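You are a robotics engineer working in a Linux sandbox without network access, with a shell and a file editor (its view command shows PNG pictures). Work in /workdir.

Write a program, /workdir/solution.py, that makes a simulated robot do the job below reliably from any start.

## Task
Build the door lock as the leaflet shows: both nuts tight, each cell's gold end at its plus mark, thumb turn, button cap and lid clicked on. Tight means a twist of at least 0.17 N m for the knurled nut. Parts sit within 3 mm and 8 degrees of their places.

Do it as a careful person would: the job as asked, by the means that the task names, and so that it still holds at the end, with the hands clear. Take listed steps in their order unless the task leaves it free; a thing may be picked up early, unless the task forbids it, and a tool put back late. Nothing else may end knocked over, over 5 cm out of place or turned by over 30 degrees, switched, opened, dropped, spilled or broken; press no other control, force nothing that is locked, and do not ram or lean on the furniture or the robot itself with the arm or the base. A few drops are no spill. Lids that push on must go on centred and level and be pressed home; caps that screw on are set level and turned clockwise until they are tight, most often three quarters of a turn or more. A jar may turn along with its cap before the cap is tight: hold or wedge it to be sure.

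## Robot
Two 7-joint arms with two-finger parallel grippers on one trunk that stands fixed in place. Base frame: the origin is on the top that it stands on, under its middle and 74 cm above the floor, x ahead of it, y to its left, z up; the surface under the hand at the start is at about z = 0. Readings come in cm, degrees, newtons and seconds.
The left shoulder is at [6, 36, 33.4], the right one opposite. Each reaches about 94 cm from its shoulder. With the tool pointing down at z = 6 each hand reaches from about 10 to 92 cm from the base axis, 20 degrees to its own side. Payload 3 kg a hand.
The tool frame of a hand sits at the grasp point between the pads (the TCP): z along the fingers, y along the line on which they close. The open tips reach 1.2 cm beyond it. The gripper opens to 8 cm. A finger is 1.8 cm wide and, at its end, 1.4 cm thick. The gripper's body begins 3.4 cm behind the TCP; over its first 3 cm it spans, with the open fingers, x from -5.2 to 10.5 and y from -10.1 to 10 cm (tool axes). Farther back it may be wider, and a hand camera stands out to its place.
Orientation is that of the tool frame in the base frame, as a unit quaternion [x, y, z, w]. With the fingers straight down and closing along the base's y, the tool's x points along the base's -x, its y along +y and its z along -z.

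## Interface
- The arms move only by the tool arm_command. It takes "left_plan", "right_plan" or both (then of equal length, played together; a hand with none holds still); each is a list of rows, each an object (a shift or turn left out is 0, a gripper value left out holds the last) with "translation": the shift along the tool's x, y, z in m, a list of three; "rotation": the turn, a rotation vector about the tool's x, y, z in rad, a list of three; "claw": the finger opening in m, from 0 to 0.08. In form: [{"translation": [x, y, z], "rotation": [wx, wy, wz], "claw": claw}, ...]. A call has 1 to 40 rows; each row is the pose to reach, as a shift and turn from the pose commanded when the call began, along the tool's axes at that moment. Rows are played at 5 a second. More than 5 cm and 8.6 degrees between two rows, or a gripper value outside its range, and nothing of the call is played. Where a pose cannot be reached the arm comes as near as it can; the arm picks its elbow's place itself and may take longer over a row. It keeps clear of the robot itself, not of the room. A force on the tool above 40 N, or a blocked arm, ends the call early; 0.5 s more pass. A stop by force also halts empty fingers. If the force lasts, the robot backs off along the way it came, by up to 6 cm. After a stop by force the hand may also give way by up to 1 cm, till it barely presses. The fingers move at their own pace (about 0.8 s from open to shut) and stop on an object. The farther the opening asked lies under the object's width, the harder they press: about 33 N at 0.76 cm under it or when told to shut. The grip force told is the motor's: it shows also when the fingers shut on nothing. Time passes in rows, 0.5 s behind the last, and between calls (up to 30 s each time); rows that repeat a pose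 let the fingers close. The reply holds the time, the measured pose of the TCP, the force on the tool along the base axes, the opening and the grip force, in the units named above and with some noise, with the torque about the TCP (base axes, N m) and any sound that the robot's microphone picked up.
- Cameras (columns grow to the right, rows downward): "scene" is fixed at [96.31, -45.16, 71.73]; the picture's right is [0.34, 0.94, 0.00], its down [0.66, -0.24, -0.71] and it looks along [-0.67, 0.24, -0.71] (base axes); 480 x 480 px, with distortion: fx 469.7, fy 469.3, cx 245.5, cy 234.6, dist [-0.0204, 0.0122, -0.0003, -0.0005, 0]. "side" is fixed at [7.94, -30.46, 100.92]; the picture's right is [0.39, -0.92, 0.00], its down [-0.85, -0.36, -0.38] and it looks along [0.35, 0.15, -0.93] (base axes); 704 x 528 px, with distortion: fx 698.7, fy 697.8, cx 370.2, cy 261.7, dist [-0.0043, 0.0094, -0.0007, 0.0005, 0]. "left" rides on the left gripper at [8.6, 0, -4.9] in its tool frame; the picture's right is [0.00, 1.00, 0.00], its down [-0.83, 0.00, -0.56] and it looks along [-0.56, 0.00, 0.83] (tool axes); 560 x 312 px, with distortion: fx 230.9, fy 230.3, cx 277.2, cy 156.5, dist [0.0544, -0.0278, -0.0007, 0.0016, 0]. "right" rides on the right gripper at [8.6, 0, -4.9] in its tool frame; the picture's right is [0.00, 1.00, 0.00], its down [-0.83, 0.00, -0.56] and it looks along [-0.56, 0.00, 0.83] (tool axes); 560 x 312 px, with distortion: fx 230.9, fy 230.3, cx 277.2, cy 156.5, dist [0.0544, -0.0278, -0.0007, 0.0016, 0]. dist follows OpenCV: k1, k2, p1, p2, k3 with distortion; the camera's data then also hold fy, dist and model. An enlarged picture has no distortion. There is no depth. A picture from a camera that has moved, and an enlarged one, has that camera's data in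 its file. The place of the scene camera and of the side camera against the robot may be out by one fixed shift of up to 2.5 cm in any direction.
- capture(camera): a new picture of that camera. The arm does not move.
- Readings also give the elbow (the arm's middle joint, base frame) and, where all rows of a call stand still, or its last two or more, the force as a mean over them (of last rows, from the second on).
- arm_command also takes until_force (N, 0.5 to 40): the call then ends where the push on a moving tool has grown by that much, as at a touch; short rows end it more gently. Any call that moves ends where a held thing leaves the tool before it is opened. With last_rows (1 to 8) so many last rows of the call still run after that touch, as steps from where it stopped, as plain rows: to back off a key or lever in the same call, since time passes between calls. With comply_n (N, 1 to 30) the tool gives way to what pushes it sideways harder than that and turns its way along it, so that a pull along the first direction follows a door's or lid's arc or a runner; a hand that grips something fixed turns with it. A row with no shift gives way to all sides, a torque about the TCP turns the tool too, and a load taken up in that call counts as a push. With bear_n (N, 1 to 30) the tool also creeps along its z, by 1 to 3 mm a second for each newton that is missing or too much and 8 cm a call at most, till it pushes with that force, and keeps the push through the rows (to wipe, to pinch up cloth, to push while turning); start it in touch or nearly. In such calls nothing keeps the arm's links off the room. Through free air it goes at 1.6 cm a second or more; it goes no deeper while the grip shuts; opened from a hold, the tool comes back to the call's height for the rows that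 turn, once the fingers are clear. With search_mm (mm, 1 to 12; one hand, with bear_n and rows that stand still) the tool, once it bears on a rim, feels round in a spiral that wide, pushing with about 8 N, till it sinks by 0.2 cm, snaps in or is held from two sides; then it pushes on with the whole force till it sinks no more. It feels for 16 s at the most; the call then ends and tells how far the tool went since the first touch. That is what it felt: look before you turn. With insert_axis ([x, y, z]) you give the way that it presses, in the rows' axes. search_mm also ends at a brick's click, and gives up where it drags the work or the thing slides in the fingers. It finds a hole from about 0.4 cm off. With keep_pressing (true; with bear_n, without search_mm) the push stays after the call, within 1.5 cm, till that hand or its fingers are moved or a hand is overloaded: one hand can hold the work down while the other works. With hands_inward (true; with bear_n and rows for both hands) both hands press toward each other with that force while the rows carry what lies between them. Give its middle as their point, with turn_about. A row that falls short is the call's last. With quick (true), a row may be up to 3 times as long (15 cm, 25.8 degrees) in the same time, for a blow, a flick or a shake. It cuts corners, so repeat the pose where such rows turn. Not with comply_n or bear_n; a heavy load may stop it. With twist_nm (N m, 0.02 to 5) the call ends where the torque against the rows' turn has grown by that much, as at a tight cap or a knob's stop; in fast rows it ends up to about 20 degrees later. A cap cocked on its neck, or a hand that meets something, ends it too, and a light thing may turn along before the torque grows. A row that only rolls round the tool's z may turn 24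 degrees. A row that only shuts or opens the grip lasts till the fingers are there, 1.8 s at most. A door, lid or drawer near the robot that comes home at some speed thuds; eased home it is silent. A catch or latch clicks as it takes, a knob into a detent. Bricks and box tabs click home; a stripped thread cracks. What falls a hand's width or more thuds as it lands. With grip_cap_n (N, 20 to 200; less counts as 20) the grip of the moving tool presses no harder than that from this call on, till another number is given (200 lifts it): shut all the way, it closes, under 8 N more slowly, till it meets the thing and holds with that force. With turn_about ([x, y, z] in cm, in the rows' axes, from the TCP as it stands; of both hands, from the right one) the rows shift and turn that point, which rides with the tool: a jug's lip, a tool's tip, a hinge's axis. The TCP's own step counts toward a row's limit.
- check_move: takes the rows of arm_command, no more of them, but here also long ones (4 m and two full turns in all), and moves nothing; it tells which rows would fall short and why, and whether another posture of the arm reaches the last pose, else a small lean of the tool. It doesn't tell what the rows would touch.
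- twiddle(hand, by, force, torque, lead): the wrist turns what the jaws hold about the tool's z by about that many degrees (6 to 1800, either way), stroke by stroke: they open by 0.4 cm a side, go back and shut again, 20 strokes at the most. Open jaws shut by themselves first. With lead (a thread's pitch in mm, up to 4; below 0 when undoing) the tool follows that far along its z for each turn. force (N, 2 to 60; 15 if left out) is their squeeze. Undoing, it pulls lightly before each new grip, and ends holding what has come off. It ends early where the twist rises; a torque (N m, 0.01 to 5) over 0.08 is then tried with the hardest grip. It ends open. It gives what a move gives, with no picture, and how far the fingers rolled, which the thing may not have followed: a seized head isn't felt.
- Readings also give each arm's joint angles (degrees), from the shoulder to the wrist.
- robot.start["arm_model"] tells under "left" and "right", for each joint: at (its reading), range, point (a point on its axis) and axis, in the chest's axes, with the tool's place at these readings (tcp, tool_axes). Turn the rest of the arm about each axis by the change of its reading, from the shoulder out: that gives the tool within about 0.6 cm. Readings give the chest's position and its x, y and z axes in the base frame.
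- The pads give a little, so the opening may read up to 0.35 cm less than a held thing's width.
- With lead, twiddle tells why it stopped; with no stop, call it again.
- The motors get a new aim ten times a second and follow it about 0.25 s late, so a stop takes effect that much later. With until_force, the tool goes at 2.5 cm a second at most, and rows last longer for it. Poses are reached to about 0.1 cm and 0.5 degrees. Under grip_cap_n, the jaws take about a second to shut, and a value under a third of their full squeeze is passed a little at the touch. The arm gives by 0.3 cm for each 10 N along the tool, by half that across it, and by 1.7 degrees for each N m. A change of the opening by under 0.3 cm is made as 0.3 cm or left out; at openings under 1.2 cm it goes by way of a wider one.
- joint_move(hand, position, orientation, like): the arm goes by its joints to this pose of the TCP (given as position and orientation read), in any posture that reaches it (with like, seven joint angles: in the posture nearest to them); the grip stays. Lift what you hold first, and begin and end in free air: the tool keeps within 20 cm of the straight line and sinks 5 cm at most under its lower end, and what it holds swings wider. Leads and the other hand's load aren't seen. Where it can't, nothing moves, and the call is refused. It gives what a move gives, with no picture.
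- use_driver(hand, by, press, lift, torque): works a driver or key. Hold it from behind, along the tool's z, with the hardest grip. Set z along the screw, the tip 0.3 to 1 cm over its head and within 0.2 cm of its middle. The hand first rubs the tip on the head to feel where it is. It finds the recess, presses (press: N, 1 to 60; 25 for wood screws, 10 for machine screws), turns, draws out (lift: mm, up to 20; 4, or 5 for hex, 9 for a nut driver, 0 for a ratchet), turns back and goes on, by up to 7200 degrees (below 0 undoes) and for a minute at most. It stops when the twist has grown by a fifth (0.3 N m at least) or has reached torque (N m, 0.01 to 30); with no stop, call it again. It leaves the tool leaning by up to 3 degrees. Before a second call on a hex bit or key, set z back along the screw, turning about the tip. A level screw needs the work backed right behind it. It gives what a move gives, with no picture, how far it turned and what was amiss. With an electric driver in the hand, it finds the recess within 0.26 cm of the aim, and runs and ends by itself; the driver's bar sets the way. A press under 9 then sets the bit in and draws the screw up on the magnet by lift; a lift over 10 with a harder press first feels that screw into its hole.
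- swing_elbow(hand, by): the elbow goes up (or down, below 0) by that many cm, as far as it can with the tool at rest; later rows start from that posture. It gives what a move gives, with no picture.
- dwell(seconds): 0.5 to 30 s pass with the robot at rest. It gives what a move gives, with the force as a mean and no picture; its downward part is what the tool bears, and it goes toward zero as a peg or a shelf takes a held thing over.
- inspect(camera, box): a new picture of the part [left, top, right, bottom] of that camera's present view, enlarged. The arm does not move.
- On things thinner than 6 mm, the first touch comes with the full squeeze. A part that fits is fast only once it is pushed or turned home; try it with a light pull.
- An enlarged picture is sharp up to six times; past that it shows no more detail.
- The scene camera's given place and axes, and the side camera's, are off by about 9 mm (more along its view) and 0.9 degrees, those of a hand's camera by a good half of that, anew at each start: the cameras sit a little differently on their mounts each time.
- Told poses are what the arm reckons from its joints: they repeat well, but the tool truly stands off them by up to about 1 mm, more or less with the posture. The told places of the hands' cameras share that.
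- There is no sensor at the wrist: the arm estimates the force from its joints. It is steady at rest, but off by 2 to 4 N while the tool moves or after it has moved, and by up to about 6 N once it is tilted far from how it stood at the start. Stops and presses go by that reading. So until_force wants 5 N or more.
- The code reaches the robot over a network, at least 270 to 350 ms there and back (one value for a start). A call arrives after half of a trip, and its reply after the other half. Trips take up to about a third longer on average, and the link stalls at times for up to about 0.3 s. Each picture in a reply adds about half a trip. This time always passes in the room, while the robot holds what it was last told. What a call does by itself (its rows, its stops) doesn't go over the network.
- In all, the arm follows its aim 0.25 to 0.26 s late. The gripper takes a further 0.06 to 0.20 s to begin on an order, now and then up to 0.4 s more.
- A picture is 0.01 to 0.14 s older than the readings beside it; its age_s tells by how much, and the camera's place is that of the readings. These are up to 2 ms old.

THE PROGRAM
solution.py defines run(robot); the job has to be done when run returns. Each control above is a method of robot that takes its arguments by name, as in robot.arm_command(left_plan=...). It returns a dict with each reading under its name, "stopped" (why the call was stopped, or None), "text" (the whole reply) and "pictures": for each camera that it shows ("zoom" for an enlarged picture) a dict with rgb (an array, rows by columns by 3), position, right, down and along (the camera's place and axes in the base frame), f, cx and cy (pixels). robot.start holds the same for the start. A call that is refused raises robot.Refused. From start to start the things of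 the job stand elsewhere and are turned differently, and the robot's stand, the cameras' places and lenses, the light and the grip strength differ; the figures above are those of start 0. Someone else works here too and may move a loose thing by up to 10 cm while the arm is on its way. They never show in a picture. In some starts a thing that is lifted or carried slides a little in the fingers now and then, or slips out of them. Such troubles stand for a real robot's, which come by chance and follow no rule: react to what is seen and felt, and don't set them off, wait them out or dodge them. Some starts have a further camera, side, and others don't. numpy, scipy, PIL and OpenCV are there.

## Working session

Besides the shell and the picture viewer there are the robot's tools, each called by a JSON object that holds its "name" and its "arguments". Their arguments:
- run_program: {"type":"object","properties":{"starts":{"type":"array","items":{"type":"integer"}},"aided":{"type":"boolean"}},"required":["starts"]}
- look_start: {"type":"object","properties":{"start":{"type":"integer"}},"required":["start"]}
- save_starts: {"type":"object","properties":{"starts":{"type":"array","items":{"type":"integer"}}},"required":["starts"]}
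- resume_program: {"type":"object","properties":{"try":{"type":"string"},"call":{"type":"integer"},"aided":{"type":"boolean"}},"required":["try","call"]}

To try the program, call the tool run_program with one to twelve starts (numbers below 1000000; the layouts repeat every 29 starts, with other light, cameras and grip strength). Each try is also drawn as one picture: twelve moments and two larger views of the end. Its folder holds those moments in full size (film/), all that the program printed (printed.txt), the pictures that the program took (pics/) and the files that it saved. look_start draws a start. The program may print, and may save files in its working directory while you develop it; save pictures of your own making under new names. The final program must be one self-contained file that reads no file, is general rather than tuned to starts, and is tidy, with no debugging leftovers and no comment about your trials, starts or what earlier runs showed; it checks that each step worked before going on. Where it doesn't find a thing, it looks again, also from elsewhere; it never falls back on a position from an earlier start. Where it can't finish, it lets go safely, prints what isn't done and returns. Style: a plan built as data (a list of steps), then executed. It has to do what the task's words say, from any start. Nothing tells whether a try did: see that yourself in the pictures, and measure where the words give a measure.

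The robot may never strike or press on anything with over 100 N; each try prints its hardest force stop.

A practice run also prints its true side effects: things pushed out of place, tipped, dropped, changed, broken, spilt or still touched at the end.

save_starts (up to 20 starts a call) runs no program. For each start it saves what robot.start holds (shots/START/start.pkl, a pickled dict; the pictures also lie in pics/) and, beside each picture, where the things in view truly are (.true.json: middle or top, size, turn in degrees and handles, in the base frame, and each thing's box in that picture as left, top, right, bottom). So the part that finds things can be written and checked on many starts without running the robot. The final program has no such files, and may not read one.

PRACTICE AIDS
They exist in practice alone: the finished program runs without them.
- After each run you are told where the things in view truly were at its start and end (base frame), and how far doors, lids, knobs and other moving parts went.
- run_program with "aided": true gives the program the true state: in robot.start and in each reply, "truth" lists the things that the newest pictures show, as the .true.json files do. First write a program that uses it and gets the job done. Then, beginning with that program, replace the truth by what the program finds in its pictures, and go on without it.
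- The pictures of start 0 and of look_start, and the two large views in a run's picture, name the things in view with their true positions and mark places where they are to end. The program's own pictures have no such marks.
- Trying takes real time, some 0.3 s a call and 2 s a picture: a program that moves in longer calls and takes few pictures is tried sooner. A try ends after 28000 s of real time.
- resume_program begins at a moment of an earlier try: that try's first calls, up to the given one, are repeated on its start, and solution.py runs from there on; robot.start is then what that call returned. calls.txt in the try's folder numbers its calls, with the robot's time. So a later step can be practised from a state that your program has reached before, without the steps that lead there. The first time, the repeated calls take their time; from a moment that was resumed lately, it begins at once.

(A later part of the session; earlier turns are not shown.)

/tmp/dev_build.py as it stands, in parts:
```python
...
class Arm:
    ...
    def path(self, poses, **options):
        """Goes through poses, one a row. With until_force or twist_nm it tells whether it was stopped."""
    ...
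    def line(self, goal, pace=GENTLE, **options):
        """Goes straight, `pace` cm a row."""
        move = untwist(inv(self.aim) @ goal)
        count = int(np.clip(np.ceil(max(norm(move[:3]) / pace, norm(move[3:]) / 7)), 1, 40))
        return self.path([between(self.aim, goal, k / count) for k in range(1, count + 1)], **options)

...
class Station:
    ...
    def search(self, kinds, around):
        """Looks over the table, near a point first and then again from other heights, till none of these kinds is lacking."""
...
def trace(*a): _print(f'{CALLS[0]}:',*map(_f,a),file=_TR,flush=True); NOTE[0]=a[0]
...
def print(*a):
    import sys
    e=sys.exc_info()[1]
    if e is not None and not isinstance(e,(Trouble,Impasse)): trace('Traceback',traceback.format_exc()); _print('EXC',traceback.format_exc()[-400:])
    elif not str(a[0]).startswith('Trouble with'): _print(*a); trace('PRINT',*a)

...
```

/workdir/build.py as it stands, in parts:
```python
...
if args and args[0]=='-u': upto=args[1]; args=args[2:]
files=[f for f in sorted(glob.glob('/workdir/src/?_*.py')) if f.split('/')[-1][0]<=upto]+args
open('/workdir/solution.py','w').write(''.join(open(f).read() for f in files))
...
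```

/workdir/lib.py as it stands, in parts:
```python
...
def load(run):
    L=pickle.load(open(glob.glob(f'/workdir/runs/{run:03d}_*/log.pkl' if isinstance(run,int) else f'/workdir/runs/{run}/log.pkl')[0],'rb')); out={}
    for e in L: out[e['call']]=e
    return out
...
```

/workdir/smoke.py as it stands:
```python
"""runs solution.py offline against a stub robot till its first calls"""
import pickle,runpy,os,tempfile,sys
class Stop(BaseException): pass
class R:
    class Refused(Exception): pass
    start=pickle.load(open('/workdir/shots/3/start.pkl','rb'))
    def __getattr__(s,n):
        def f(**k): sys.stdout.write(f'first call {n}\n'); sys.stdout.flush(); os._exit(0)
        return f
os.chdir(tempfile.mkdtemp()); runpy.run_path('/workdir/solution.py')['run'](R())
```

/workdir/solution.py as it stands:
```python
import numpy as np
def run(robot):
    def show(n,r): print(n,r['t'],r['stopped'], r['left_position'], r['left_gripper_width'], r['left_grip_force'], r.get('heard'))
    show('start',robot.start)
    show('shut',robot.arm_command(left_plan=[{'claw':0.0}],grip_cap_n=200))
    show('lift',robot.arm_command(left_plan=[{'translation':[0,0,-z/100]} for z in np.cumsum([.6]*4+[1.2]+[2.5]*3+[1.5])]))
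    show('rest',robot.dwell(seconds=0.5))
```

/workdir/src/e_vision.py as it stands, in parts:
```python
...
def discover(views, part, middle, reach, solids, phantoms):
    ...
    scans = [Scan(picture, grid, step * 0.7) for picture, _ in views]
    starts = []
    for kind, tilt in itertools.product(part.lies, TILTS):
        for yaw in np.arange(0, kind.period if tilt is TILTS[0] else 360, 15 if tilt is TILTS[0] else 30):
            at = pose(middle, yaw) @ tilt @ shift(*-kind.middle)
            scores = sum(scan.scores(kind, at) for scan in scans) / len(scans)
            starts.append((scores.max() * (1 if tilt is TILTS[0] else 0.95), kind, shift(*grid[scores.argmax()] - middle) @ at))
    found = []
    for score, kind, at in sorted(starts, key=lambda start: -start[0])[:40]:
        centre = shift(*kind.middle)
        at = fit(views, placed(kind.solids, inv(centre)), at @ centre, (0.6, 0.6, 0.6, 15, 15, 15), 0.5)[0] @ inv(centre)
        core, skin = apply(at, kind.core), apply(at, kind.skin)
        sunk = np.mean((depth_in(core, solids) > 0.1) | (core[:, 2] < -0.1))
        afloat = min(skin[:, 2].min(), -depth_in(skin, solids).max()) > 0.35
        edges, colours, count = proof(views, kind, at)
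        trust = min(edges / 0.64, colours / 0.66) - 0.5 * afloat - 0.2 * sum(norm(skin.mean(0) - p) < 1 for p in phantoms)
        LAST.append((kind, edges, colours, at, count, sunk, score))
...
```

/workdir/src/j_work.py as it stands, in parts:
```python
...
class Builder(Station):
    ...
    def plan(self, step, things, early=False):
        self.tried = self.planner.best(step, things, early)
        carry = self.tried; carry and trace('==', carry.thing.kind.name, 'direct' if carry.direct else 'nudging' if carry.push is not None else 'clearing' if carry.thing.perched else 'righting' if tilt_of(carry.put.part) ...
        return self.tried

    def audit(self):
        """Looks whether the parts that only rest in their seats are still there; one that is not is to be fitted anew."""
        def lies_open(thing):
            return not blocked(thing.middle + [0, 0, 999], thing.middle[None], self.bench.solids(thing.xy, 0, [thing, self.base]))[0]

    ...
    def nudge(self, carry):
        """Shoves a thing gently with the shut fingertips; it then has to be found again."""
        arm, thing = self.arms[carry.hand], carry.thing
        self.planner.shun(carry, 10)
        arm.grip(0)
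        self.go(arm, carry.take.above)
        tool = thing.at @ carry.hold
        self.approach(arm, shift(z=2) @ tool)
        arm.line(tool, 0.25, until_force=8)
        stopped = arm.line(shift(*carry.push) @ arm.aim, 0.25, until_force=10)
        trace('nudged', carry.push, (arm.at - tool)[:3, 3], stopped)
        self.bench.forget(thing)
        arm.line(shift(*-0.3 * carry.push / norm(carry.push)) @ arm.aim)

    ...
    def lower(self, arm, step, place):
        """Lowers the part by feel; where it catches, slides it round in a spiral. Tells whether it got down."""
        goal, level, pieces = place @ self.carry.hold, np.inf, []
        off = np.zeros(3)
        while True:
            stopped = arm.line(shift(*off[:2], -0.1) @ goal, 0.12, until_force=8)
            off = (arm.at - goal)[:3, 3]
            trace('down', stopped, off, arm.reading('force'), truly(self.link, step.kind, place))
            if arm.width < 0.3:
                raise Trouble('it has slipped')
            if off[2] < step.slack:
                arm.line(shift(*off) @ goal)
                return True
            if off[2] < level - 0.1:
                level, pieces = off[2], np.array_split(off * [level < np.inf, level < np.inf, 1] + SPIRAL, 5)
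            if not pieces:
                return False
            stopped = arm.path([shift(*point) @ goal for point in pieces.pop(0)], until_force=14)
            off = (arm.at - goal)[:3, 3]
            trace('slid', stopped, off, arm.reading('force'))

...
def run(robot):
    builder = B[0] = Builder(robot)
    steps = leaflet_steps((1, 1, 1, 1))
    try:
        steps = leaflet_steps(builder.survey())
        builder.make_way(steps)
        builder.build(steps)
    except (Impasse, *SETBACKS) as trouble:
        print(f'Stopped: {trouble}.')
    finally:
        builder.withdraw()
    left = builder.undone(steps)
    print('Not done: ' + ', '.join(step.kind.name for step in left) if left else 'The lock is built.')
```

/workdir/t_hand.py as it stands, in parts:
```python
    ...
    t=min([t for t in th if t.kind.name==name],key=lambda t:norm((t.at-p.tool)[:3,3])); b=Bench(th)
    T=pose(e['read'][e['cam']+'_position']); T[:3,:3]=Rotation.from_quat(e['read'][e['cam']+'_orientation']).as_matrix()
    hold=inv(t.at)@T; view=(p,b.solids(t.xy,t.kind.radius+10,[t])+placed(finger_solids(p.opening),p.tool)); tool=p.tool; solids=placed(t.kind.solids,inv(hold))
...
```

```bash
cd /workdir && cp -r src src_v9 && cat > final.py <<'EOF'
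"""final.py: solution.py = src without the tracing"""
import glob,re,ast,builtins,symtable
s=''.join(open(f).read() for f in sorted(glob.glob('/workdir/src/?_*.py')))
out=[]
for l in s.split('\n'):
    t=l.strip()
    if t.startswith(('trace(','LAST','carry = self.tried; carry and trace')): continue
    out.append(l)
s='\n'.join(out)
def sub(a,b,n=1):
    global s
    assert s.count(a)==n,(a,s.count(a)); s=s.replace(a,b)
sub('stopped = arm.line(','arm.line(',2)
sub('stopped = arm.path(','arm.path(')
sub('builder = B[0] = Builder','builder = Builder')
sub('for score, kind, at in sorted(starts','for _, kind, at in sorted(starts')
s=re.sub(r'\n{4,}','\n\n\n',s).rstrip()+'\n'
open('/workdir/solution.py','w').write(s)
tree=ast.parse(s)
assert not re.search(r'trace|LAST|truth|truly|open\(',s.replace('lies_open(','')), re.findall(r'.*(?:trace|LAST|truth|truly|open\().*',s)
# unused names
import collections
words=collections.Counter(re.findall(r'[A-Za-z_]\w*',s))
for n in ast.walk(tree):
    if isinstance(n,(ast.FunctionDef,ast.ClassDef)) and words[n.name]<2 and not n.name.startswith('__'): print('unused def',n.name)
    if isinstance(n,(ast.Import,ast.ImportFrom)):
        for a in n.names:
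            if words[(a.asname or a.name).split('.')[0]]<2: print('unused import',a.name)
    if isinstance(n,ast.Attribute) and isinstance(n.ctx,ast.Store) and words[n.attr]<2: print('unused attr',n.attr)
for n in tree.body:
    if isinstance(n,ast.Assign):
        for m in ast.walk(n):
            if isinstance(m,ast.Name) and isinstance(m.ctx,ast.Store) and words[m.id]<2: print('unused global',m.id)
for f in ast.walk(tree):
    if isinstance(f,ast.FunctionDef):
        st={m.id for m in ast.walk(f) if isinstance(m,ast.Name) and isinstance(m.ctx,ast.Store)}|{a.arg for a in f.args.args}
        ld={m.id for m in ast.walk(f) if isinstance(m,ast.Name) and isinstance(m.ctx,ast.Load)}
        for u in st-ld-{'_','self'}: print('unused local',f.name,u)
# undefined globals
top=symtable.symtable(s,'s','exec'); defined={x.get_name() for x in top.get_symbols() if x.is_assigned() or x.is_imported() or x.is_namespace()}|set(dir(builtins))
def walk(t):
    for x in t.get_symbols():
        if x.is_global() and x.is_referenced() and x.get_name() not in defined: print('UNDEFINED',t.get_name(),x.get_name())
    for c in t.get_children(): walk(c)
walk(top)
print(len(s.split('\n')),'lines, longest',max(map(len,s.split('\n'))))
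EOF
python final.py && python smoke.py && sed -n 1,40p solution.py && grep -n "#" solution.py | cut -c1-170
```

```text
unused def on_level
2563 lines, longest 138
first call joint_move
"""Builds the door lock of the leaflet with two arms and their hand cameras.

Lengths are in cm and angles in degrees unless a name says otherwise. A pose is a 4 x 4 matrix.
"""
import itertools
from collections import Counter
from contextlib import suppress
from dataclasses import dataclass, replace
from functools import cache, cached_property, partial

import cv2
import numpy as np
from scipy import ndimage
from scipy.spatial import ConvexHull
from scipy.spatial.distance import cdist
from scipy.spatial.transform import Rotation


# ---------------------------------------------------------------- poses

def pose(xyz=(0, 0, 0), yaw=0.0):
    """A shift and a turn about z."""
    c, s = np.cos(np.radians(yaw)), np.sin(np.radians(yaw))
    return np.array([[c, -s, 0, xyz[0]], [s, c, 0, xyz[1]], [0, 0, 1, xyz[2]], [0, 0, 0, 1.0]])


def shift(x=0.0, y=0.0, z=0.0):
    return pose((x, y, z))


def twist(v):
    """The pose given by three shifts and a rotation vector."""
    T = pose(v[:3])
    T[:3, :3] = cv2.Rodrigues(np.radians(np.array(v[3:6], float)))[0]
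    return T


def turn(x=0.0, y=0.0, z=0.0):
    return twist([0, 0, 0, x, y, z])

19:# ---------------------------------------------------------------- poses
73:# ---------------------------------------------------------------- shapes
173:# ---------------------------------------------------------------- pictures
242:# ---------------------------------------------------------------- the arms
243:# Joint angles are kept in the right arm's sense; the left arm reads its roll joints the other way.
261:# Spheres (x, y, z, radius) that cover each link in its own frame; the last list is in the tool frame.
279:# The robot keeps a margin between its arms, and stays out of a cylinder (radius, height) round each foot.
379:# ---------------------------------------------------------------- moving clear of things
401:# What may end one try at a step: trouble with the work, or a view or posture that the numerics cannot handle.
696:# ---------------------------------------------------------------- the lock and its parts
697:# A part's frame lies on its underside. The base's frame lies on the table, x toward the bolt, y toward the leaflet.
951:# ---------------------------------------------------------------- finding things by their colours
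952:# A colour is a range of brightness, red and blue (logs, against green), all taken against the table top's colour.
953:# The table top itself is greener in shadow and paler where it shines.
1119:# ---------------------------------------------------------------- fitting a shape to the edges in pictures
1249:# ---------------------------------------------------------------- finding a part that lies anyhow
1340:# ---------------------------------------------------------------- how a hand's camera sits on its mount
1370:# ---------------------------------------------------------------- what lies where
1465:# ---------------------------------------------------------------- choosing hand, grip and posture
1542:# Ways to come at a thing, the plainest first: lean, set back, and the share of the spare opening that is swept.
1819:# ---------------------------------------------------------------- looking round
1841:    # -- moving
1883:    # -- seeing
1997:    # -- getting to know the place
2081:# ---------------------------------------------------------------- the leaflet's steps
2131:# ---------------------------------------------------------------- handling the parts
2132:# How far a pose may be off its guess, along and about the axes.
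2275:    # -- taking and putting
2396:    # -- fitting
```

```bash
cd /workdir && grep -n -B2 -A8 "def on_level" src/*.py
```

```text
src/a_geom.py-222-                cv2.fillConvexPoly(self.known, cv2.convexHull(np.rint(self.pixels(local)).astype(np.int32)), 1)
src/a_geom.py-223-
src/a_geom.py:224:    def on_level(self, uv, z):
src/a_geom.py-225-        """The points at height z that show at these pixels."""
src/a_geom.py-226-        K = np.array([[self.focal[0], 0, self.centre[0] - 0.5], [0, self.focal[1], self.centre[1] - 0.5], [0, 0, 1]])
src/a_geom.py-227-        xy = cv2.undistortPoints(np.array(uv, float).reshape(-1, 1, 2), K, self.dist)[:, 0]
src/a_geom.py-228-        rays = np.c_[xy, np.ones(len(xy))] @ self.at[:3, :3].T
src/a_geom.py-229-        return self.at[:3, 3] + rays * ((z - self.at[2, 3]) / np.minimum(rays[:, 2], -1e-3))[:, None]
src/a_geom.py-230-
src/a_geom.py-231-
src/a_geom.py-232-def tone(light):
```

```bash
cd /workdir && sed -i '224,230d' src/a_geom.py && sed -n 218,228p src/a_geom.py && python final.py && python smoke.py && cp solution.py final_v1.py
```

```text
        """Marks the pixels that these solids cover as `known`."""
        for solid in solids:
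            local = apply(inv(self.at), solid.points)
            if local[:, 2].min() > 1:
                cv2.fillConvexPoly(self.known, cv2.convexHull(np.rint(self.pixels(local)).astype(np.int32)), 1)


def tone(light):
    """Brightness with the dark tones spread, for judging contrast."""
    return np.sqrt(255 * light ** (1 / 2.2) + 12)

2556 lines, longest 138
first call joint_move
```

{"name": "run_program", "arguments": {"starts": [100,101,102,103,104,105,106,107,108,109,110,111], "aided": false}}

```text
start 100: the program ran to its end; ended at 1571 s after 831 calls; force stops 0; side effects: none; picture: runs/049_start100/film.png
truly, at the start (base frame, cm): dead bolt middle [43.8, -28.0, 0.7], turned -36.0 degrees; round buzzer middle [47.1, -18.4, 0.7], turned -60.0 degrees; worm motor middle [15.5, 4.1, 0.9], turned 95.0 degrees; large gear middle [23.3, 13.1, 0.8], turned -159.0 degrees; small gear middle [19.4, -7.2, 0.8], turned -81.0 degrees; circuit board middle [17.5, -23.6, 0.8], turned 102.0 degrees; lock cover middle [72.0, -22.2, 2.3], turned 119.0 degrees; teal cell middle [24.7, -0.1, 0.7], turned -43.0 degrees; teal cell middle [37.8, 7.6, 0.7], turned -93.0 degrees; teal cell middle [47.3, -0.9, 0.7], turned 81.0 degrees; teal cell middle [37.0, -2.3, 1.2], turned -45.0 degrees; knurled nut middle [47.3, -37.8, 0.7], turned -47.0 degrees; knurled nut middle [56.0, -33.4, 0.7], turned -110.0 degrees; thumb turn middle [54.8, -17.6, 1.1], turned -109.0 degrees; red button cap middle [53.3, -7.4, 0.6], turned -48.0 degrees; battery lid middle [42.7, -8.8, 1.6], turned -42.0 degrees
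truly, at the end (base frame, cm): dead bolt middle [35.8, -24.3, 2.3], turned -45.0 degrees; round buzzer middle [39.2, -18.3, 2.3], turned -2.0 degrees; worm motor middle [35.1, -15.6, 2.5], turned -44.0 degrees; large gear middle [35.0, -18.7, 3.0], turned -97.0 degrees; small gear middle [37.6, -20.3, 3.0], turned -10.0 degrees; circuit board middle [30.0, -19.7, 3.0], turned -45.0 degrees; lock cover middle [34.4, -19.6, 3.8], turned -45.0 degrees; teal cell middle [26.3, -11.4, 2.3], turned 135.0 degrees; teal cell middle [28.8, -13.9, 2.3], turned 135.0 degrees; teal cell middle [27.5, -12.7, 2.3], turned -44.0 degrees; teal cell middle [24.9, -10.1, 2.3], turned -44.0 degrees; knurled nut middle [31.2, -15.6, 5.7], turned -118.0 degrees; knurled nut middle [40.7, -20.2, 5.7], turned 35.0 degrees; thumb turn middle [35.0, -18.7, 7.3], turned -45.0 degrees; red button cap middle [29.4, -19.7, 5.6], turned -123.0 degrees; battery lid middle [26.9, -12.0, 3.2], turned 135.0 degrees
Trouble with the board: it does not lie as it did.
The lock is built.

start 101: the program ran to its end; ended at 1645 s after 843 calls; force stops 0; side effects: none; picture: runs/049_start101/film.png
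truly, at the start (base frame, cm): dead bolt middle [48.4, -23.6, 0.7], turned 45.0 degrees; round buzzer middle [55.6, -27.8, 0.7], turned 11.0 degrees; worm motor middle [25.9, -23.2, 0.9], turned -46.0 degrees; large gear middle [20.7, -2.1, 0.8], turned 133.0 degrees; small gear middle [5.4, -19.4, 0.8], turned -69.0 degrees; circuit board middle [13.0, -1.8, 0.8], turned -129.0 degrees; lock cover middle [67.4, -32.0, 2.3], turned 41.0 degrees; teal cell middle [27.3, 9.4, 0.7], turned -167.0 degrees; teal cell middle [33.0, 2.9, 1.2], turned -52.0 degrees; teal cell middle [39.5, 6.5, 0.7], turned 15.0 degrees; teal cell middle [37.8, -3.1, 1.2], turned -52.0 degrees; knurled nut middle [43.8, -37.8, 0.7], turned 28.0 degrees; knurled nut middle [48.5, -32.1, 0.7], turned -82.0 degrees; thumb turn middle [60.8, -13.4, 1.1], turned 122.0 degrees; red button cap middle [50.9, -26.6, 0.6], turned -36.0 degrees; battery lid middle [47.1, -7.2, 1.6], turned 35.0 degrees
truly, at the end (base frame, cm): dead bolt middle [35.8, -24.3, 2.3], turned -45.0 degrees; round buzzer middle [39.2, -18.3, 2.3], turned 120.0 degrees; worm motor middle [35.2, -15.7, 2.5], turned -45.0 degrees; large gear middle [35.0, -18.8, 3.0], turned -154.0 degrees; small gear middle [37.6, -20.3, 3.0], turned 54.0 degrees; circuit board middle [30.0, -19.6, 3.0], turned -45.0 degrees; lock cover middle [34.4, -19.5, 3.9], turned -45.0 degrees; teal cell middle [28.8, -13.9, 2.3], turned -45.0 degrees; teal cell middle [26.3, -11.3, 2.3], turned 136.0 degrees; teal cell middle [27.5, -12.7, 2.3], turned 135.0 degrees; teal cell middle [24.9, -10.2, 2.3], turned -44.0 degrees; knurled nut middle [31.2, -15.6, 5.7], turned 117.0 degrees; knurled nut middle [40.7, -20.2, 5.7], turned 31.0 degrees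; thumb turn middle [35.0, -18.7, 7.3], turned 135.0 degrees; red button cap middle [29.4, -19.5, 5.6], turned -79.0 degrees; battery lid middle [26.9, -12.0, 3.2], turned -45.0 degrees
Trouble with the cell: it is not under the hand.
The lock is built.

start 102: the program ran to its end; ended at 3460 s after 1680 calls; force stops 0; side effects: none; picture: runs/049_start102/film.png
truly, at the start (base frame, cm): dead bolt middle [23.3, -25.7, 0.7], turned -38.0 degrees; round buzzer middle [57.9, -21.5, 0.7], turned -158.0 degrees; worm motor middle [19.6, 2.7, 0.9], turned -68.0 degrees; large gear middle [5.7, 12.7, 0.8], turned 160.0 degrees; small gear middle [11.5, -24.6, 0.8], turned 108.0 degrees; circuit board middle [15.8, -15.6, 0.8], turned 58.0 degrees; lock cover middle [75.5, -20.4, 2.3], turned 20.0 degrees; teal cell middle [17.3, 11.0, 0.7], turned 14.0 degrees; teal cell middle [26.1, 10.2, 0.7], turned -8.0 degrees; teal cell middle [37.3, 7.7, 0.7], turned 172.0 degrees; teal cell middle [40.6, 4.2, 0.7], turned -36.0 degrees; knurled nut middle [47.6, -38.3, 0.7], turned 65.0 degrees; knurled nut middle [58.5, -46.3, 0.7], turned 125.0 degrees; thumb turn middle [49.7, -17.5, 1.1], turned 98.0 degrees; red button cap middle [57.8, -11.5, 0.6], turned 138.0 degrees; battery lid middle [45.4, -8.0, 1.6], turned -33.0 degrees
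truly, at the end (base frame, cm): dead bolt middle [23.3, -25.7, 0.7], turned -38.0 degrees; round buzzer middle [57.9, -21.5, 0.7], turned -158.0 degrees; worm motor middle [19.6, 2.6, 0.9], turned -68.0 degrees; large gear middle [5.7, 12.7, 0.8], turned 160.0 degrees; small gear middle [50.4, -26.4, 0.8], turned 80.0 degrees; circuit board middle [15.8, -15.6, 0.8], turned 58.0 degrees; lock cover middle [75.5, -20.4, 2.3], turned 20.0 degrees; teal cell middle [19.1, 4.7, 2.4], turned 21.0 degrees; teal cell middle [27.5, -12.7, 2.3], turned -44.0 degrees; teal cell middle [24.9, -10.2, 2.3], turned 135.0 degrees; teal cell middle [26.3, -11.4, 2.3], turned 134.0 degrees; knurled nut middle [47.6, -38.3, 0.7], turned 65.0 degrees; knurled nut middle [58.5, -46.3, 0.7], turned 125.0 degrees; thumb turn middle [49.7, -17.5, 1.1], turned 98.0 degrees; red button cap middle [57.8, -11.5, 0.6], turned 138.0 degrees; battery lid middle [45.4, -8.0, 1.6], turned -33.0 degrees
Trouble with the cell: it is not under the hand.
Trouble with the cell: the right hand was stopped.
Trouble with the cell: it is not under the hand.
Trouble with the cell: it does not lie as it did.
Trouble with the cell: it does not lie as it did.
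Trouble with the cell: it does not lie as it did.
Trouble with the cell: it does not lie as it did.
Trouble with the cell: it does not lie as it did.
Trouble with the cell: it does not lie as it did.
Trouble with the cell: it does not lie as it did.
Trouble with the cell: it does not lie as it did.
Trouble with the cell: it does not lie as it did.
Trouble with the cell: it does not lie as it did.
Trouble with the cell: it does not lie as it did.
Trouble with the cell: it does not lie as it did.
Trouble with the cell: it does not lie as it did.
Trouble with the cell: it does not lie as it did.
Trouble with the cell: it does not lie as it did.
Trouble with the cell: it does not lie as it did.
Trouble with the cell: it does not lie as it did.
Trouble with the cell: it does not lie as it did.
Trouble with the cell: it does not lie as it did.
Stopped: the cell could not be fitted.
Not done: cell, buzzer, bolt, board, motor, large gear, small gear, cover, nut, nut, button cap, thumb turn, lid

start 103: the simulator could not run this start; take another

start 104: the program ran to its end; ended at 1775 s after 877 calls; force stops 0; side effects: none; picture: runs/049_start104/film.png
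truly, at the start (base frame, cm): dead bolt middle [41.2, -40.4, 0.7], turned 159.0 degrees; round buzzer middle [19.2, -26.5, 0.7], turned -151.0 degrees; worm motor middle [15.9, -2.1, 0.9], turned 68.0 degrees; large gear middle [26.6, -26.2, 0.8], turned 112.0 degrees; small gear middle [20.0, -22.1, 0.8], turned -66.0 degrees; circuit board middle [10.1, -12.1, 0.8], turned -106.0 degrees; lock cover middle [64.6, -30.8, 2.3], turned 41.0 degrees; teal cell middle [23.9, -2.4, 0.7], turned 156.0 degrees; teal cell middle [27.3, 12.8, 0.7], turned 14.0 degrees; teal cell middle [34.1, -5.2, 0.7], turned -132.0 degrees; teal cell middle [39.4, 4.4, 0.7], turned -160.0 degrees; knurled nut middle [49.2, -44.4, 0.7], turned 59.0 degrees; knurled nut middle [50.9, -39.1, 0.7], turned 162.0 degrees; thumb turn middle [54.2, -17.1, 1.1], turned -23.0 degrees; red button cap middle [43.7, -16.7, 0.6], turned 37.0 degrees; battery lid middle [46.0, -6.6, 1.6], turned -47.0 degrees
truly, at the end (base frame, cm): dead bolt middle [35.7, -24.2, 2.3], turned -45.0 degrees; round buzzer middle [39.2, -18.3, 2.3], turned -117.0 degrees; worm motor middle [35.1, -15.7, 2.5], turned -44.0 degrees; large gear middle [35.0, -18.7, 3.0], turned 144.0 degrees; small gear middle [37.6, -20.3, 3.0], turned 70.0 degrees; circuit board middle [30.0, -19.7, 3.0], turned -45.0 degrees; lock cover middle [34.4, -19.4, 3.8], turned -45.0 degrees; teal cell middle [27.5, -12.7, 2.3], turned -45.0 degrees; teal cell middle [28.8, -13.9, 2.3], turned 134.0 degrees; teal cell middle [24.9, -10.2, 2.3], turned -44.0 degrees; teal cell middle [26.3, -11.4, 2.3], turned 135.0 degrees; knurled nut middle [31.2, -15.6, 5.7], turned -2.0 degrees; knurled nut middle [40.7, -20.2, 5.7], turned -50.0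 degrees; thumb turn middle [35.0, -18.7, 7.3], turned 135.0 degrees; red button cap middle [29.4, -19.5, 5.6], turned 12.0 degrees; battery lid middle [26.9, -12.0, 3.2], turned -45.0 degrees
The lock is built.

start 105: the program ran to its end; ended at 1561 s after 799 calls; force stops 1, the hardest at 40 N; side effects: none; picture: runs/049_start105/film.png
truly, at the start (base frame, cm): dead bolt middle [29.7, 38.1, 0.7], turned 179.0 degrees; round buzzer middle [33.0, 11.9, 0.7], turned -72.0 degrees; worm motor middle [81.1, 37.3, 0.9], turned -48.0 degrees; large gear middle [46.4, 44.9, 0.8], turned -80.0 degrees; small gear middle [46.6, 19.5, 0.8], turned 14.0 degrees; circuit board middle [69.8, 39.0, 0.8], turned -56.0 degrees; lock cover middle [25.5, -3.1, 2.3], turned 113.0 degrees; teal cell middle [70.1, 26.6, 0.7], turned 25.0 degrees; teal cell middle [57.9, 34.3, 0.7], turned -166.0 degrees; teal cell middle [56.9, 22.3, 1.2], turned -135.0 degrees; teal cell middle [54.3, 19.6, 1.2], turned -135.0 degrees; knurled nut middle [20.1, 10.5, 0.7], turned 176.0 degrees; knurled nut middle [28.4, 14.6, 0.7], turned 153.0 degrees; thumb turn middle [34.7, 7.2, 1.1], turned -47.0 degrees; red button cap middle [40.2, 7.9, 0.6], turned -109.0 degrees; battery lid middle [49.5, 11.8, 1.6], turned -121.0 degrees
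truly, at the end (base frame, cm): dead bolt middle [32.3, 20.9, 2.3], turned -135.0 degrees; round buzzer middle [38.3, 17.4, 2.3], turned -115.0 degrees; worm motor middle [40.9, 21.5, 2.5], turned -135.0 degrees; large gear middle [37.8, 21.6, 3.0], turned 143.0 degrees; small gear middle [36.3, 19.0, 3.0], turned -17.0 degrees; circuit board middle [36.9, 26.6, 3.0], turned -135.0 degrees; lock cover middle [37.0, 22.2, 3.9], turned -135.0 degrees; teal cell middle [42.7, 27.8, 2.3], turned 45.0 degrees; teal cell middle [46.4, 31.7, 2.3], turned -134.0 degrees; teal cell middle [45.1, 30.4, 2.3], turned 45.0 degrees; teal cell middle [43.9, 29.1, 2.3], turned -135.0 degrees; knurled nut middle [36.3, 15.8, 5.7], turned 23.0 degrees; knurled nut middle [40.9, 25.4, 5.7], turned -157.0 degrees; thumb turn middle [37.8, 21.6, 7.3], turned 45.0 degrees; red button cap middle [37.0, 27.2, 5.6], turned 45.0 degrees; battery lid middle [44.5, 29.7, 3.2], turned 45.0 degrees
Trouble with the cell: it does not go into its seat.
The lock is built.

start 106: the program ran to its end; ended at 1700 s after 872 calls; force stops 0; side effects: none; picture: runs/049_start106/film.png
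truly, at the start (base frame, cm): dead bolt middle [60.4, -17.7, 0.7], turned -33.0 degrees; round buzzer middle [56.1, -10.6, 0.7], turned 27.0 degrees; worm motor middle [10.5, 3.6, 0.9], turned 26.0 degrees; large gear middle [20.4, -20.1, 0.8], turned -82.0 degrees; small gear middle [33.0, 8.4, 0.8], turned 113.0 degrees; circuit board middle [13.9, 12.7, 0.8], turned 104.0 degrees; lock cover middle [70.6, -32.3, 2.3], turned -91.0 degrees; teal cell middle [30.8, 14.6, 0.7], turned -114.0 degrees; teal cell middle [18.2, 6.5, 0.7], turned 131.0 degrees; teal cell middle [29.7, 0.6, 1.2], turned -50.0 degrees; teal cell middle [32.1, -2.3, 1.2], turned -50.0 degrees; knurled nut middle [50.8, -35.5, 0.7], turned 23.0 degrees; knurled nut middle [47.7, -40.4, 0.7], turned 167.0 degrees; thumb turn middle [47.7, -21.8, 1.1], turned -148.0 degrees; red button cap middle [44.4, -26.6, 0.6], turned 51.0 degrees; battery lid middle [46.2, -6.2, 1.6], turned 16.0 degrees
truly, at the end (base frame, cm): dead bolt middle [35.8, -24.2, 2.3], turned -45.0 degrees; round buzzer middle [39.1, -18.3, 2.3], turned -90.0 degrees; worm motor middle [35.2, -15.7, 2.5], turned -44.0 degrees; large gear middle [35.0, -18.7, 3.0], turned -82.0 degrees; small gear middle [37.6, -20.3, 3.0], turned 101.0 degrees; circuit board middle [29.9, -19.6, 3.0], turned -45.0 degrees; lock cover middle [34.4, -19.5, 3.9], turned -45.0 degrees; teal cell middle [28.8, -13.9, 2.3], turned 136.0 degrees; teal cell middle [27.5, -12.7, 2.3], turned -45.0 degrees; teal cell middle [26.3, -11.4, 2.3], turned 135.0 degrees; teal cell middle [24.9, -10.2, 2.3], turned -45.0 degrees; knurled nut middle [40.7, -20.2, 5.7], turned 164.0 degrees; knurled nut middle [31.2, -15.6, 5.7], turned 119.0 degrees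; thumb turn middle [35.0, -18.7, 7.3], turned 135.0 degrees; red button cap middle [29.4, -19.6, 5.6], turned -126.0 degrees; battery lid middle [26.9, -12.0, 3.2], turned -45.0 degrees
The lock is built.

start 107: the program ran to its end; ended at 1997 s after 1009 calls; force stops 0; side effects: none; picture: runs/049_start107/film.png
truly, at the start (base frame, cm): dead bolt middle [23.2, -23.8, 0.7], turned 21.0 degrees; round buzzer middle [51.7, -21.9, 0.7], turned 42.0 degrees; worm motor middle [13.2, 21.5, 0.9], turned 119.0 degrees; large gear middle [48.4, -18.0, 0.8], turned 163.0 degrees; small gear middle [34.9, -8.0, 0.8], turned -180.0 degrees; circuit board middle [11.9, -1.1, 0.8], turned 72.0 degrees; lock cover middle [67.2, -25.1, 2.3], turned -86.0 degrees; teal cell middle [20.5, 5.9, 0.7], turned 176.0 degrees; teal cell middle [25.7, 11.2, 0.7], turned 123.0 degrees; teal cell middle [30.8, -2.3, 0.7], turned -174.0 degrees; teal cell middle [42.5, 0.8, 0.7], turned -54.0 degrees; knurled nut middle [51.3, -26.8, 0.7], turned -114.0 degrees; knurled nut middle [42.3, -49.8, 0.7], turned -122.0 degrees; thumb turn middle [53.6, -14.4, 1.1], turned -156.0 degrees; red button cap middle [42.7, -32.0, 0.6], turned -153.0 degrees; battery lid middle [45.5, -6.4, 1.6], turned -48.0 degrees
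truly, at the end (base frame, cm): dead bolt middle [35.7, -24.2, 2.3], turned -45.0 degrees; round buzzer middle [39.1, -18.3, 2.3], turned 13.0 degrees; worm motor middle [35.1, -15.7, 2.5], turned -45.0 degrees; large gear middle [35.0, -18.7, 3.0], turned -157.0 degrees; small gear middle [37.6, -20.3, 3.0], turned -26.0 degrees; circuit board middle [30.0, -19.7, 3.0], turned -45.0 degrees; lock cover middle [34.4, -19.4, 3.9], turned -45.0 degrees; teal cell middle [27.5, -12.7, 2.3], turned -44.0 degrees; teal cell middle [28.8, -14.0, 2.3], turned 135.0 degrees; teal cell middle [26.3, -11.4, 2.3], turned 136.0 degrees; teal cell middle [24.9, -10.2, 2.3], turned -45.0 degrees; knurled nut middle [31.2, -15.6, 5.7], turned -51.0 degrees; knurled nut middle [40.7, -20.2, 5.7], turned 151.0 degrees; thumb turn middle [35.0, -18.7, 7.3], turned 135.0 degrees; red button cap middle [29.4, -19.5, 5.6], turned 45.0 degrees; battery lid middle [26.9, -12.0, 3.2], turned -45.0 degrees
Trouble with the cell: the hand met something.
Trouble with the cell: the hand met something.
Trouble with the board: it is not under the hand.
Trouble with the nut: the left hand was stopped.
The lock is built.

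start 108: the program ran to its end; ended at 1700 s after 848 calls; force stops 0; side effects: none; picture: runs/049_start108/film.png
truly, at the start (base frame, cm): dead bolt middle [40.7, -46.2, 0.7], turned 145.0 degrees; round buzzer middle [44.8, -15.3, 0.7], turned 19.0 degrees; worm motor middle [9.5, -13.0, 0.9], turned 154.0 degrees; large gear middle [18.6, -7.0, 0.8], turned 86.0 degrees; small gear middle [17.8, 17.8, 0.8], turned -172.0 degrees; circuit board middle [24.2, 12.5, 0.8], turned 30.0 degrees; lock cover middle [77.4, -20.3, 2.3], turned -147.0 degrees; teal cell middle [18.1, 4.7, 0.7], turned 13.0 degrees; teal cell middle [24.1, 0.6, 0.7], turned -136.0 degrees; teal cell middle [42.3, -1.4, 0.7], turned -41.0 degrees; teal cell middle [34.9, -7.1, 0.7], turned -134.0 degrees; knurled nut middle [38.4, -36.9, 0.7], turned -157.0 degrees; knurled nut middle [44.2, -34.5, 0.7], turned -25.0 degrees; thumb turn middle [53.4, -22.3, 1.1], turned 63.0 degrees; red button cap middle [42.9, -29.2, 0.6], turned -138.0 degrees; battery lid middle [48.7, -6.0, 1.6], turned 126.0 degrees
truly, at the end (base frame, cm): dead bolt middle [35.7, -24.3, 2.3], turned -45.0 degrees; round buzzer middle [39.2, -18.2, 2.3], turned 94.0 degrees; worm motor middle [35.1, -15.7, 2.5], turned -44.0 degrees; large gear middle [35.1, -18.7, 3.0], turned 157.0 degrees; small gear middle [37.6, -20.3, 3.0], turned 115.0 degrees; circuit board middle [30.0, -19.7, 3.0], turned -45.0 degrees; lock cover middle [34.4, -19.5, 3.8], turned -45.0 degrees; teal cell middle [28.8, -13.9, 2.3], turned 135.0 degrees; teal cell middle [27.5, -12.7, 2.3], turned -45.0 degrees; teal cell middle [26.3, -11.3, 2.3], turned 136.0 degrees; teal cell middle [25.0, -10.1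, 2.3], turned -45.0 degrees; knurled nut middle [40.7, -20.2, 5.7], turned 169.0 degrees; knurled nut middle [31.2, -15.6, 5.7], turned -117.0 degrees; thumb turn middle [35.0, -18.7, 7.3], turned 135.0 degrees; red button cap middle [29.4, -19.6, 5.6], turned 56.0 degrees; battery lid middle [26.9, -12.0, 3.2], turned 135.0 degrees
The lock is built.

start 109: the program ran to its end; ended at 2165 s after 1102 calls; force stops 0; side effects: none; picture: runs/049_start109/film.png
truly, at the start (base frame, cm): dead bolt middle [4.7, -24.1, 0.7], turned -167.0 degrees; round buzzer middle [44.3, -38.3, 0.7], turned 130.0 degrees; worm motor middle [33.2, 17.1, 0.9], turned -162.0 degrees; large gear middle [16.3, -25.2, 0.8], turned 17.0 degrees; small gear middle [41.5, 16.1, 0.8], turned 8.0 degrees; circuit board middle [28.6, 3.5, 0.8], turned -10.0 degrees; lock cover middle [35.1, -55.0, 2.3], turned -94.0 degrees; teal cell middle [39.8, -2.0, 1.2], turned -93.0 degrees; teal cell middle [46.5, -5.6, 0.7], turned 11.0 degrees; teal cell middle [39.4, -9.6, 1.2], turned -93.0 degrees; teal cell middle [46.3, -12.7, 0.7], turned 9.0 degrees; knurled nut middle [36.4, -36.1, 0.7], turned -73.0 degrees; knurled nut middle [13.0, -57.7, 0.7], turned -46.0 degrees; thumb turn middle [42.4, -44.0, 1.1], turned 168.0 degrees; red button cap middle [39.6, -30.5, 0.6], turned 0.0 degrees; battery lid middle [43.5, -22.9, 1.6], turned -108.0 degrees
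truly, at the end (base frame, cm): round buzzer middle [29.8, -25.7, 2.3], turned -34.0 degrees; worm motor middle [28.7, -20.9, 2.5], turned -90.0 degrees; large gear middle [26.5, -23.0, 3.0], turned 22.0 degrees; small gear middle [27.2, -25.9, 3.0], turned -69.0 degrees; lock cover middle [25.5, -23.2, 3.9], turned -90.0 degrees; teal cell middle [25.6, -11.6, 2.3], turned 90.0 degrees; teal cell middle [25.5, -13.4, 2.3], turned -89.0 degrees; teal cell middle [25.5, -9.8, 2.3], turned -89.0 degrees; teal cell middle [25.6, -15.2, 2.3], turned 89.0 degrees; knurled nut middle [26.0, -18.1, 5.7], turned -107.0 degrees; knurled nut middle [29.5, -28.1, 5.7], turned -175.0 degrees; thumb turn middle [26.5, -23.0, 7.3], turned -90.0 degrees; red button cap middle [21.9, -19.6, 5.6], turned -103.0 degrees; battery lid middle [25.5, -12.5, 3.2], turned -90.0 degrees
Trouble with the cell: the left arm was stopped on its way.
Trouble with the cell: the fingers did not get it right.
Trouble with the motor: the left hand was stopped.
Trouble with the nut: the left hand was stopped.
Trouble with the nut: it does not lie as it did.
Trouble with the nut: the left hand was stopped.
The lock is built.

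start 110: the program ran to its end; ended at 1523 s after 787 calls; force stops 0; side effects: none; picture: runs/049_start110/film.png
truly, at the start (base frame, cm): dead bolt middle [20.4, -24.4, 0.7], turned 152.0 degrees; round buzzer middle [56.4, -12.5, 0.7], turned 172.0 degrees; worm motor middle [10.7, 10.3, 0.9], turned 88.0 degrees; large gear middle [23.7, -2.9, 0.8], turned 168.0 degrees; small gear middle [43.7, 1.4, 0.8], turned 23.0 degrees; circuit board middle [8.1, -15.4, 0.8], turned -42.0 degrees; lock cover middle [59.3, -28.7, 2.3], turned -68.0 degrees; teal cell middle [10.3, 0.1, 0.7], turned 129.0 degrees; teal cell middle [32.2, 5.3, 1.2], turned -54.0 degrees; teal cell middle [15.1, -5.8, 0.7], turned 112.0 degrees; teal cell middle [36.7, -0.9, 1.2], turned -54.0 degrees; knurled nut middle [35.8, -46.4, 0.7], turned 148.0 degrees; knurled nut middle [48.2, -49.1, 0.7], turned -16.0 degrees; thumb turn middle [41.9, -33.4, 1.1], turned 177.0 degrees; red button cap middle [43.0, -26.3, 0.6], turned 149.0 degrees; battery lid middle [42.3, -7.6, 1.6], turned -30.0 degrees
truly, at the end (base frame, cm): dead bolt middle [35.7, -24.3, 2.3], turned -45.0 degrees; round buzzer middle [39.2, -18.2, 2.3], turned 52.0 degrees; worm motor middle [35.1, -15.7, 2.5], turned -44.0 degrees; large gear middle [35.0, -18.8, 3.0], turned -104.0 degrees; small gear middle [37.6, -20.2, 3.0], turned -7.0 degrees; circuit board middle [30.0, -19.7, 3.0], turned -45.0 degrees; lock cover middle [34.4, -19.5, 3.9], turned -45.0 degrees; teal cell middle [28.8, -14.0, 2.3], turned 135.0 degrees; teal cell middle [27.5, -12.7, 2.3], turned -44.0 degrees; teal cell middle [26.3, -11.4, 2.3], turned 135.0 degrees; teal cell middle [24.9, -10.2, 2.3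], turned -45.0 degrees; knurled nut middle [31.2, -15.6, 5.7], turned 165.0 degrees; knurled nut middle [40.7, -20.2, 5.7], turned 139.0 degrees; thumb turn middle [35.0, -18.7, 7.3], turned 135.0 degrees; red button cap middle [29.4, -19.6, 5.6], turned 47.0 degrees; battery lid middle [26.9, -12.0, 3.2], turned 135.0 degrees
Trouble with the cell: it is not under the hand.
The lock is built.

start 111: the program ran to its end; ended at 2285 s after 1176 calls; force stops 0; side effects: none; picture: runs/049_start111/film.png
truly, at the start (base frame, cm): dead bolt middle [35.7, -39.7, 0.7], turned -82.0 degrees; round buzzer middle [61.0, -14.9, 0.7], turned -111.0 degrees; worm motor middle [37.5, 5.1, 0.9], turned 9.0 degrees; large gear middle [33.4, 10.7, 0.8], turned -92.0 degrees; small gear middle [17.4, 19.8, 0.8], turned -23.0 degrees; circuit board middle [15.0, 7.6, 0.8], turned 13.0 degrees; lock cover middle [68.2, -29.1, 2.3], turned 118.0 degrees; teal cell middle [14.9, -5.0, 0.7], turned 43.0 degrees; teal cell middle [31.4, -1.7, 1.0], turned -57.0 degrees; teal cell middle [25.4, -1.5, 0.7], turned -47.0 degrees; teal cell middle [37.0, -2.3, 1.2], turned -45.0 degrees; knurled nut middle [49.0, -28.5, 0.7], turned -37.0 degrees; knurled nut middle [29.8, -46.6, 0.7], turned 162.0 degrees; thumb turn middle [55.1, -17.2, 1.1], turned 124.0 degrees; red button cap middle [48.9, -15.1, 0.6], turned -55.0 degrees; battery lid middle [46.0, -5.7, 1.6], turned -58.0 degrees
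truly, at the end (base frame, cm): dead bolt middle [35.7, -24.2, 2.3], turned -45.0 degrees; round buzzer middle [39.2, -18.3, 2.3], turned 116.0 degrees; worm motor middle [35.1, -15.7, 2.5], turned -44.0 degrees; large gear middle [35.0, -18.7, 3.0], turned 127.0 degrees; small gear middle [37.6, -20.3, 3.0], turned 67.0 degrees; circuit board middle [30.0, -19.6, 3.0], turned -45.0 degrees; lock cover middle [34.3, -19.4, 3.9], turned -45.0 degrees; teal cell middle [28.8, -14.0, 2.3], turned 135.0 degrees; teal cell middle [27.5, -12.7, 2.3], turned -45.0 degrees; teal cell middle [26.3, -11.4, 2.3], turned 135.0 degrees; teal cell middle [25.0, -10.1, 2.3], turned -44.0 degrees; knurled nut middle [40.7, -20.2, 5.7], turned -14.0 degrees; knurled nut middle [31.2, -15.6, 5.7], turned 145.0 degrees; thumb turn middle [35.0, -18.7, 7.3], turned 135.0 degrees; red button cap middle [29.3, -19.5, 5.6], turned 95.0 degrees; battery lid middle [26.9, -12.0, 3.2], turned -45.0 degrees
Trouble with the large gear: the left arm was stopped on its way.
Trouble with the large gear: it is not under the hand.
Trouble with the large gear: it is not under the hand.
Trouble with the cover: the right hand was stopped.
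Trouble with the nut: it does not go into its seat.
Trouble with the nut: the left arm was stopped on its way.
The lock is built.
```

```bash
cd /workdir && cmp solution.py final_v1.py && ls runs | tail -14 && ls runs/049_start102 runs/049_start102/film && ls runs/049_start102/pics | wc -l && ls runs/049_start102/pics | head -8 && head -30 runs/049_start102/calls.txt | cut -c1-160 && cat grab.py
```

```text
047_start83
047_start84
048_start74
049_start100
049_start101
049_start102
049_start104
049_start105
049_start106
049_start107
049_start108
049_start109
049_start110
049_start111
runs/049_start102:
calls.txt
film
film.png
pics
printed.txt
solution.py

runs/049_start102/film:
00_0s.png
01_74s.png
02_176s.png
03_348s.png
04_670s.png
05_923s.png
06_1139s.png
07_1568s.png
08_2142s.png
09_2637s.png
10_3087s.png
11_3460s.png
1802
000_left.json
000_left.png
000_right.json
000_right.png
000_scene.json
000_scene.png
000_side.json
000_side.png
1 3.1 s joint_move
2 5.2 s joint_move
3 7.6 s joint_move
4 9.5 s joint_move
5 9.9 s capture
6 13.2 s joint_move
7 14.4 s arm_command
8 14.8 s capture
9 16.3 s inspect
10 16.8 s inspect
11 17.4 s inspect
12 18.4 s capture
13 19.1 s inspect
14 20.1 s inspect
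15 20.8 s inspect
16 21.5 s inspect
17 22.2 s inspect
18 22.9 s inspect
19 23.5 s inspect
20 24.2 s inspect
21 25.2 s inspect
22 27.4 s joint_move
23 30.1 s joint_move
24 32.6 s joint_move
25 35.3 s joint_move
26 37.8 s joint_move
27 39.1 s arm_command
28 39.4 s capture
29 41.3 s inspect
30 41.9 s inspect
from lib import *
# grab.py cols scale run:call ...  (raw pictures; +call draws overlay)
ims=[];C={}
for a in sys.argv[3:]:
    r,c=a.split(':'); L=C.setdefault(r,None) or load(r if '_' in r else int(r)); C={r:L}; k=float(sys.argv[2])
    ims.append(draw(L[int(c)],k) if c[0]=='+' else cv2.resize(pic(L[int(c)]).rgb[...,::-1],None,fx=k,fy=k,interpolation=cv2.INTER_CUBIC))
montage(ims,'view/a.png',int(sys.argv[1]),1,sys.argv[3:])
```

View /workdir/runs/049_start102/film.png

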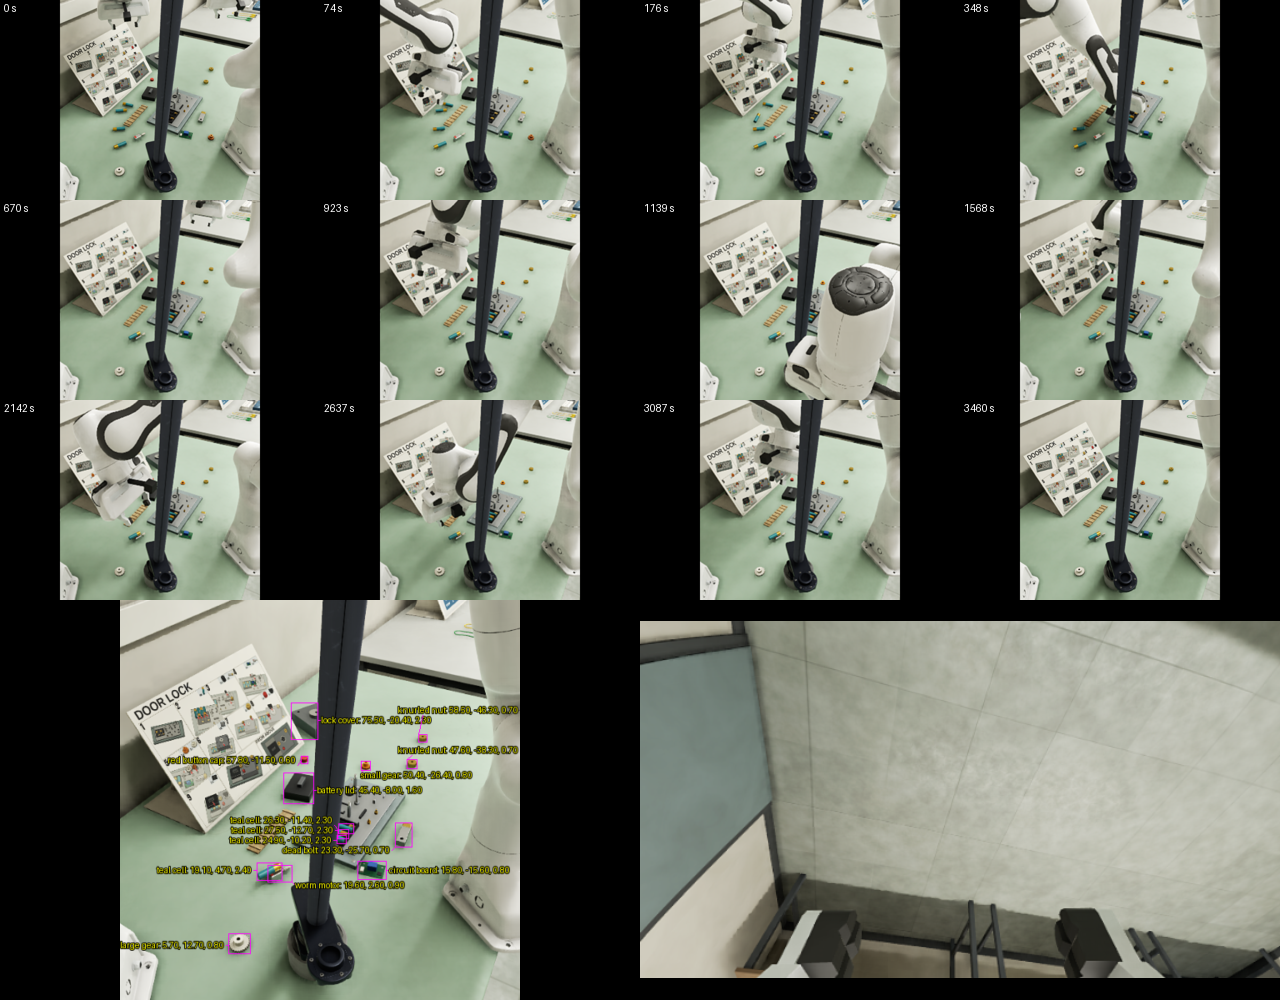

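```bash
cd /workdir && cat > near.py <<'EOF'
"""near.py run x y z first last count [width cm]: crops round a point from the run's own hand pictures"""
import sys,glob,json,os,cv2,numpy as np
run=sys.argv[1]; P=np.array(list(map(float,sys.argv[2:5]))); a,b,n=map(int,sys.argv[5:8]); W=float(sys.argv[8]) if len(sys.argv)>8 else 12
hits=[]
for f in sorted(glob.glob(f'runs/{run}/pics/*.json'),key=lambda f:int(os.path.basename(f).split('_')[0])):
    k=int(os.path.basename(f).split('_')[0])
    if not a<=k<=b: continue
    j=json.load(open(f)); d=P-np.array(j['position']); z=d@np.array(j['along'])
    if z<3: continue
    fx=j.get('f',j.get('fx')); u=j['cx']+fx*d@np.array(j['right'])/z; v=j['cy']+fx*d@np.array(j['down'])/z
    im=cv2.imread(f[:-5]+'.png'); h,w=im.shape[:2]
    if 0.1*w<u<0.9*w and 0.1*h<v<0.9*h and fx/z>18:
        s=400/(W*fx/z); M=np.array([[s,0,200-s*u],[0,s,200-s*v]]); c=cv2.warpAffine(im,M,(400,400),flags=cv2.INTER_CUBIC)
        cv2.putText(c,os.path.basename(f)[:-5],(4,16),0,.5,(0,0,255),1); hits.append(c)
print(len(hits))
hits=[hits[i] for i in np.unique(np.linspace(0,len(hits)-1,n).round().astype(int))]
while len(hits)%4: hits.append(np.zeros((400,400,3),np.uint8))
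cv2.imwrite('view/a.png',np.vstack([np.hstack(hits[i:i+4]) for i in range(0,len(hits),4)]))
EOF
cat runs/049_start102/pics/000_left.json | head -c 600; echo; ls runs/049_start102/pics | sort -n | tail -3; python near.py 049_start102 19.3 4 1.5 0 9999 12
```

```text
{"position": [39.88, 0.56, 40.43], "right": [-0.002, 1.0, 0.0004], "down": [0.8266, 0.0015, 0.5628], "along": [0.5628, 0.0015, -0.8266], "f": 230.9, "cx": 277.2, "cy": 156.5, "fy": 230.3, "dist": [0.0544, -0.0278, -0.0007, 0.0016, 0], "model": "radial", "age_s": 0.04}
1753_zoom.png
1754_zoom.json
1754_zoom.png
105
```

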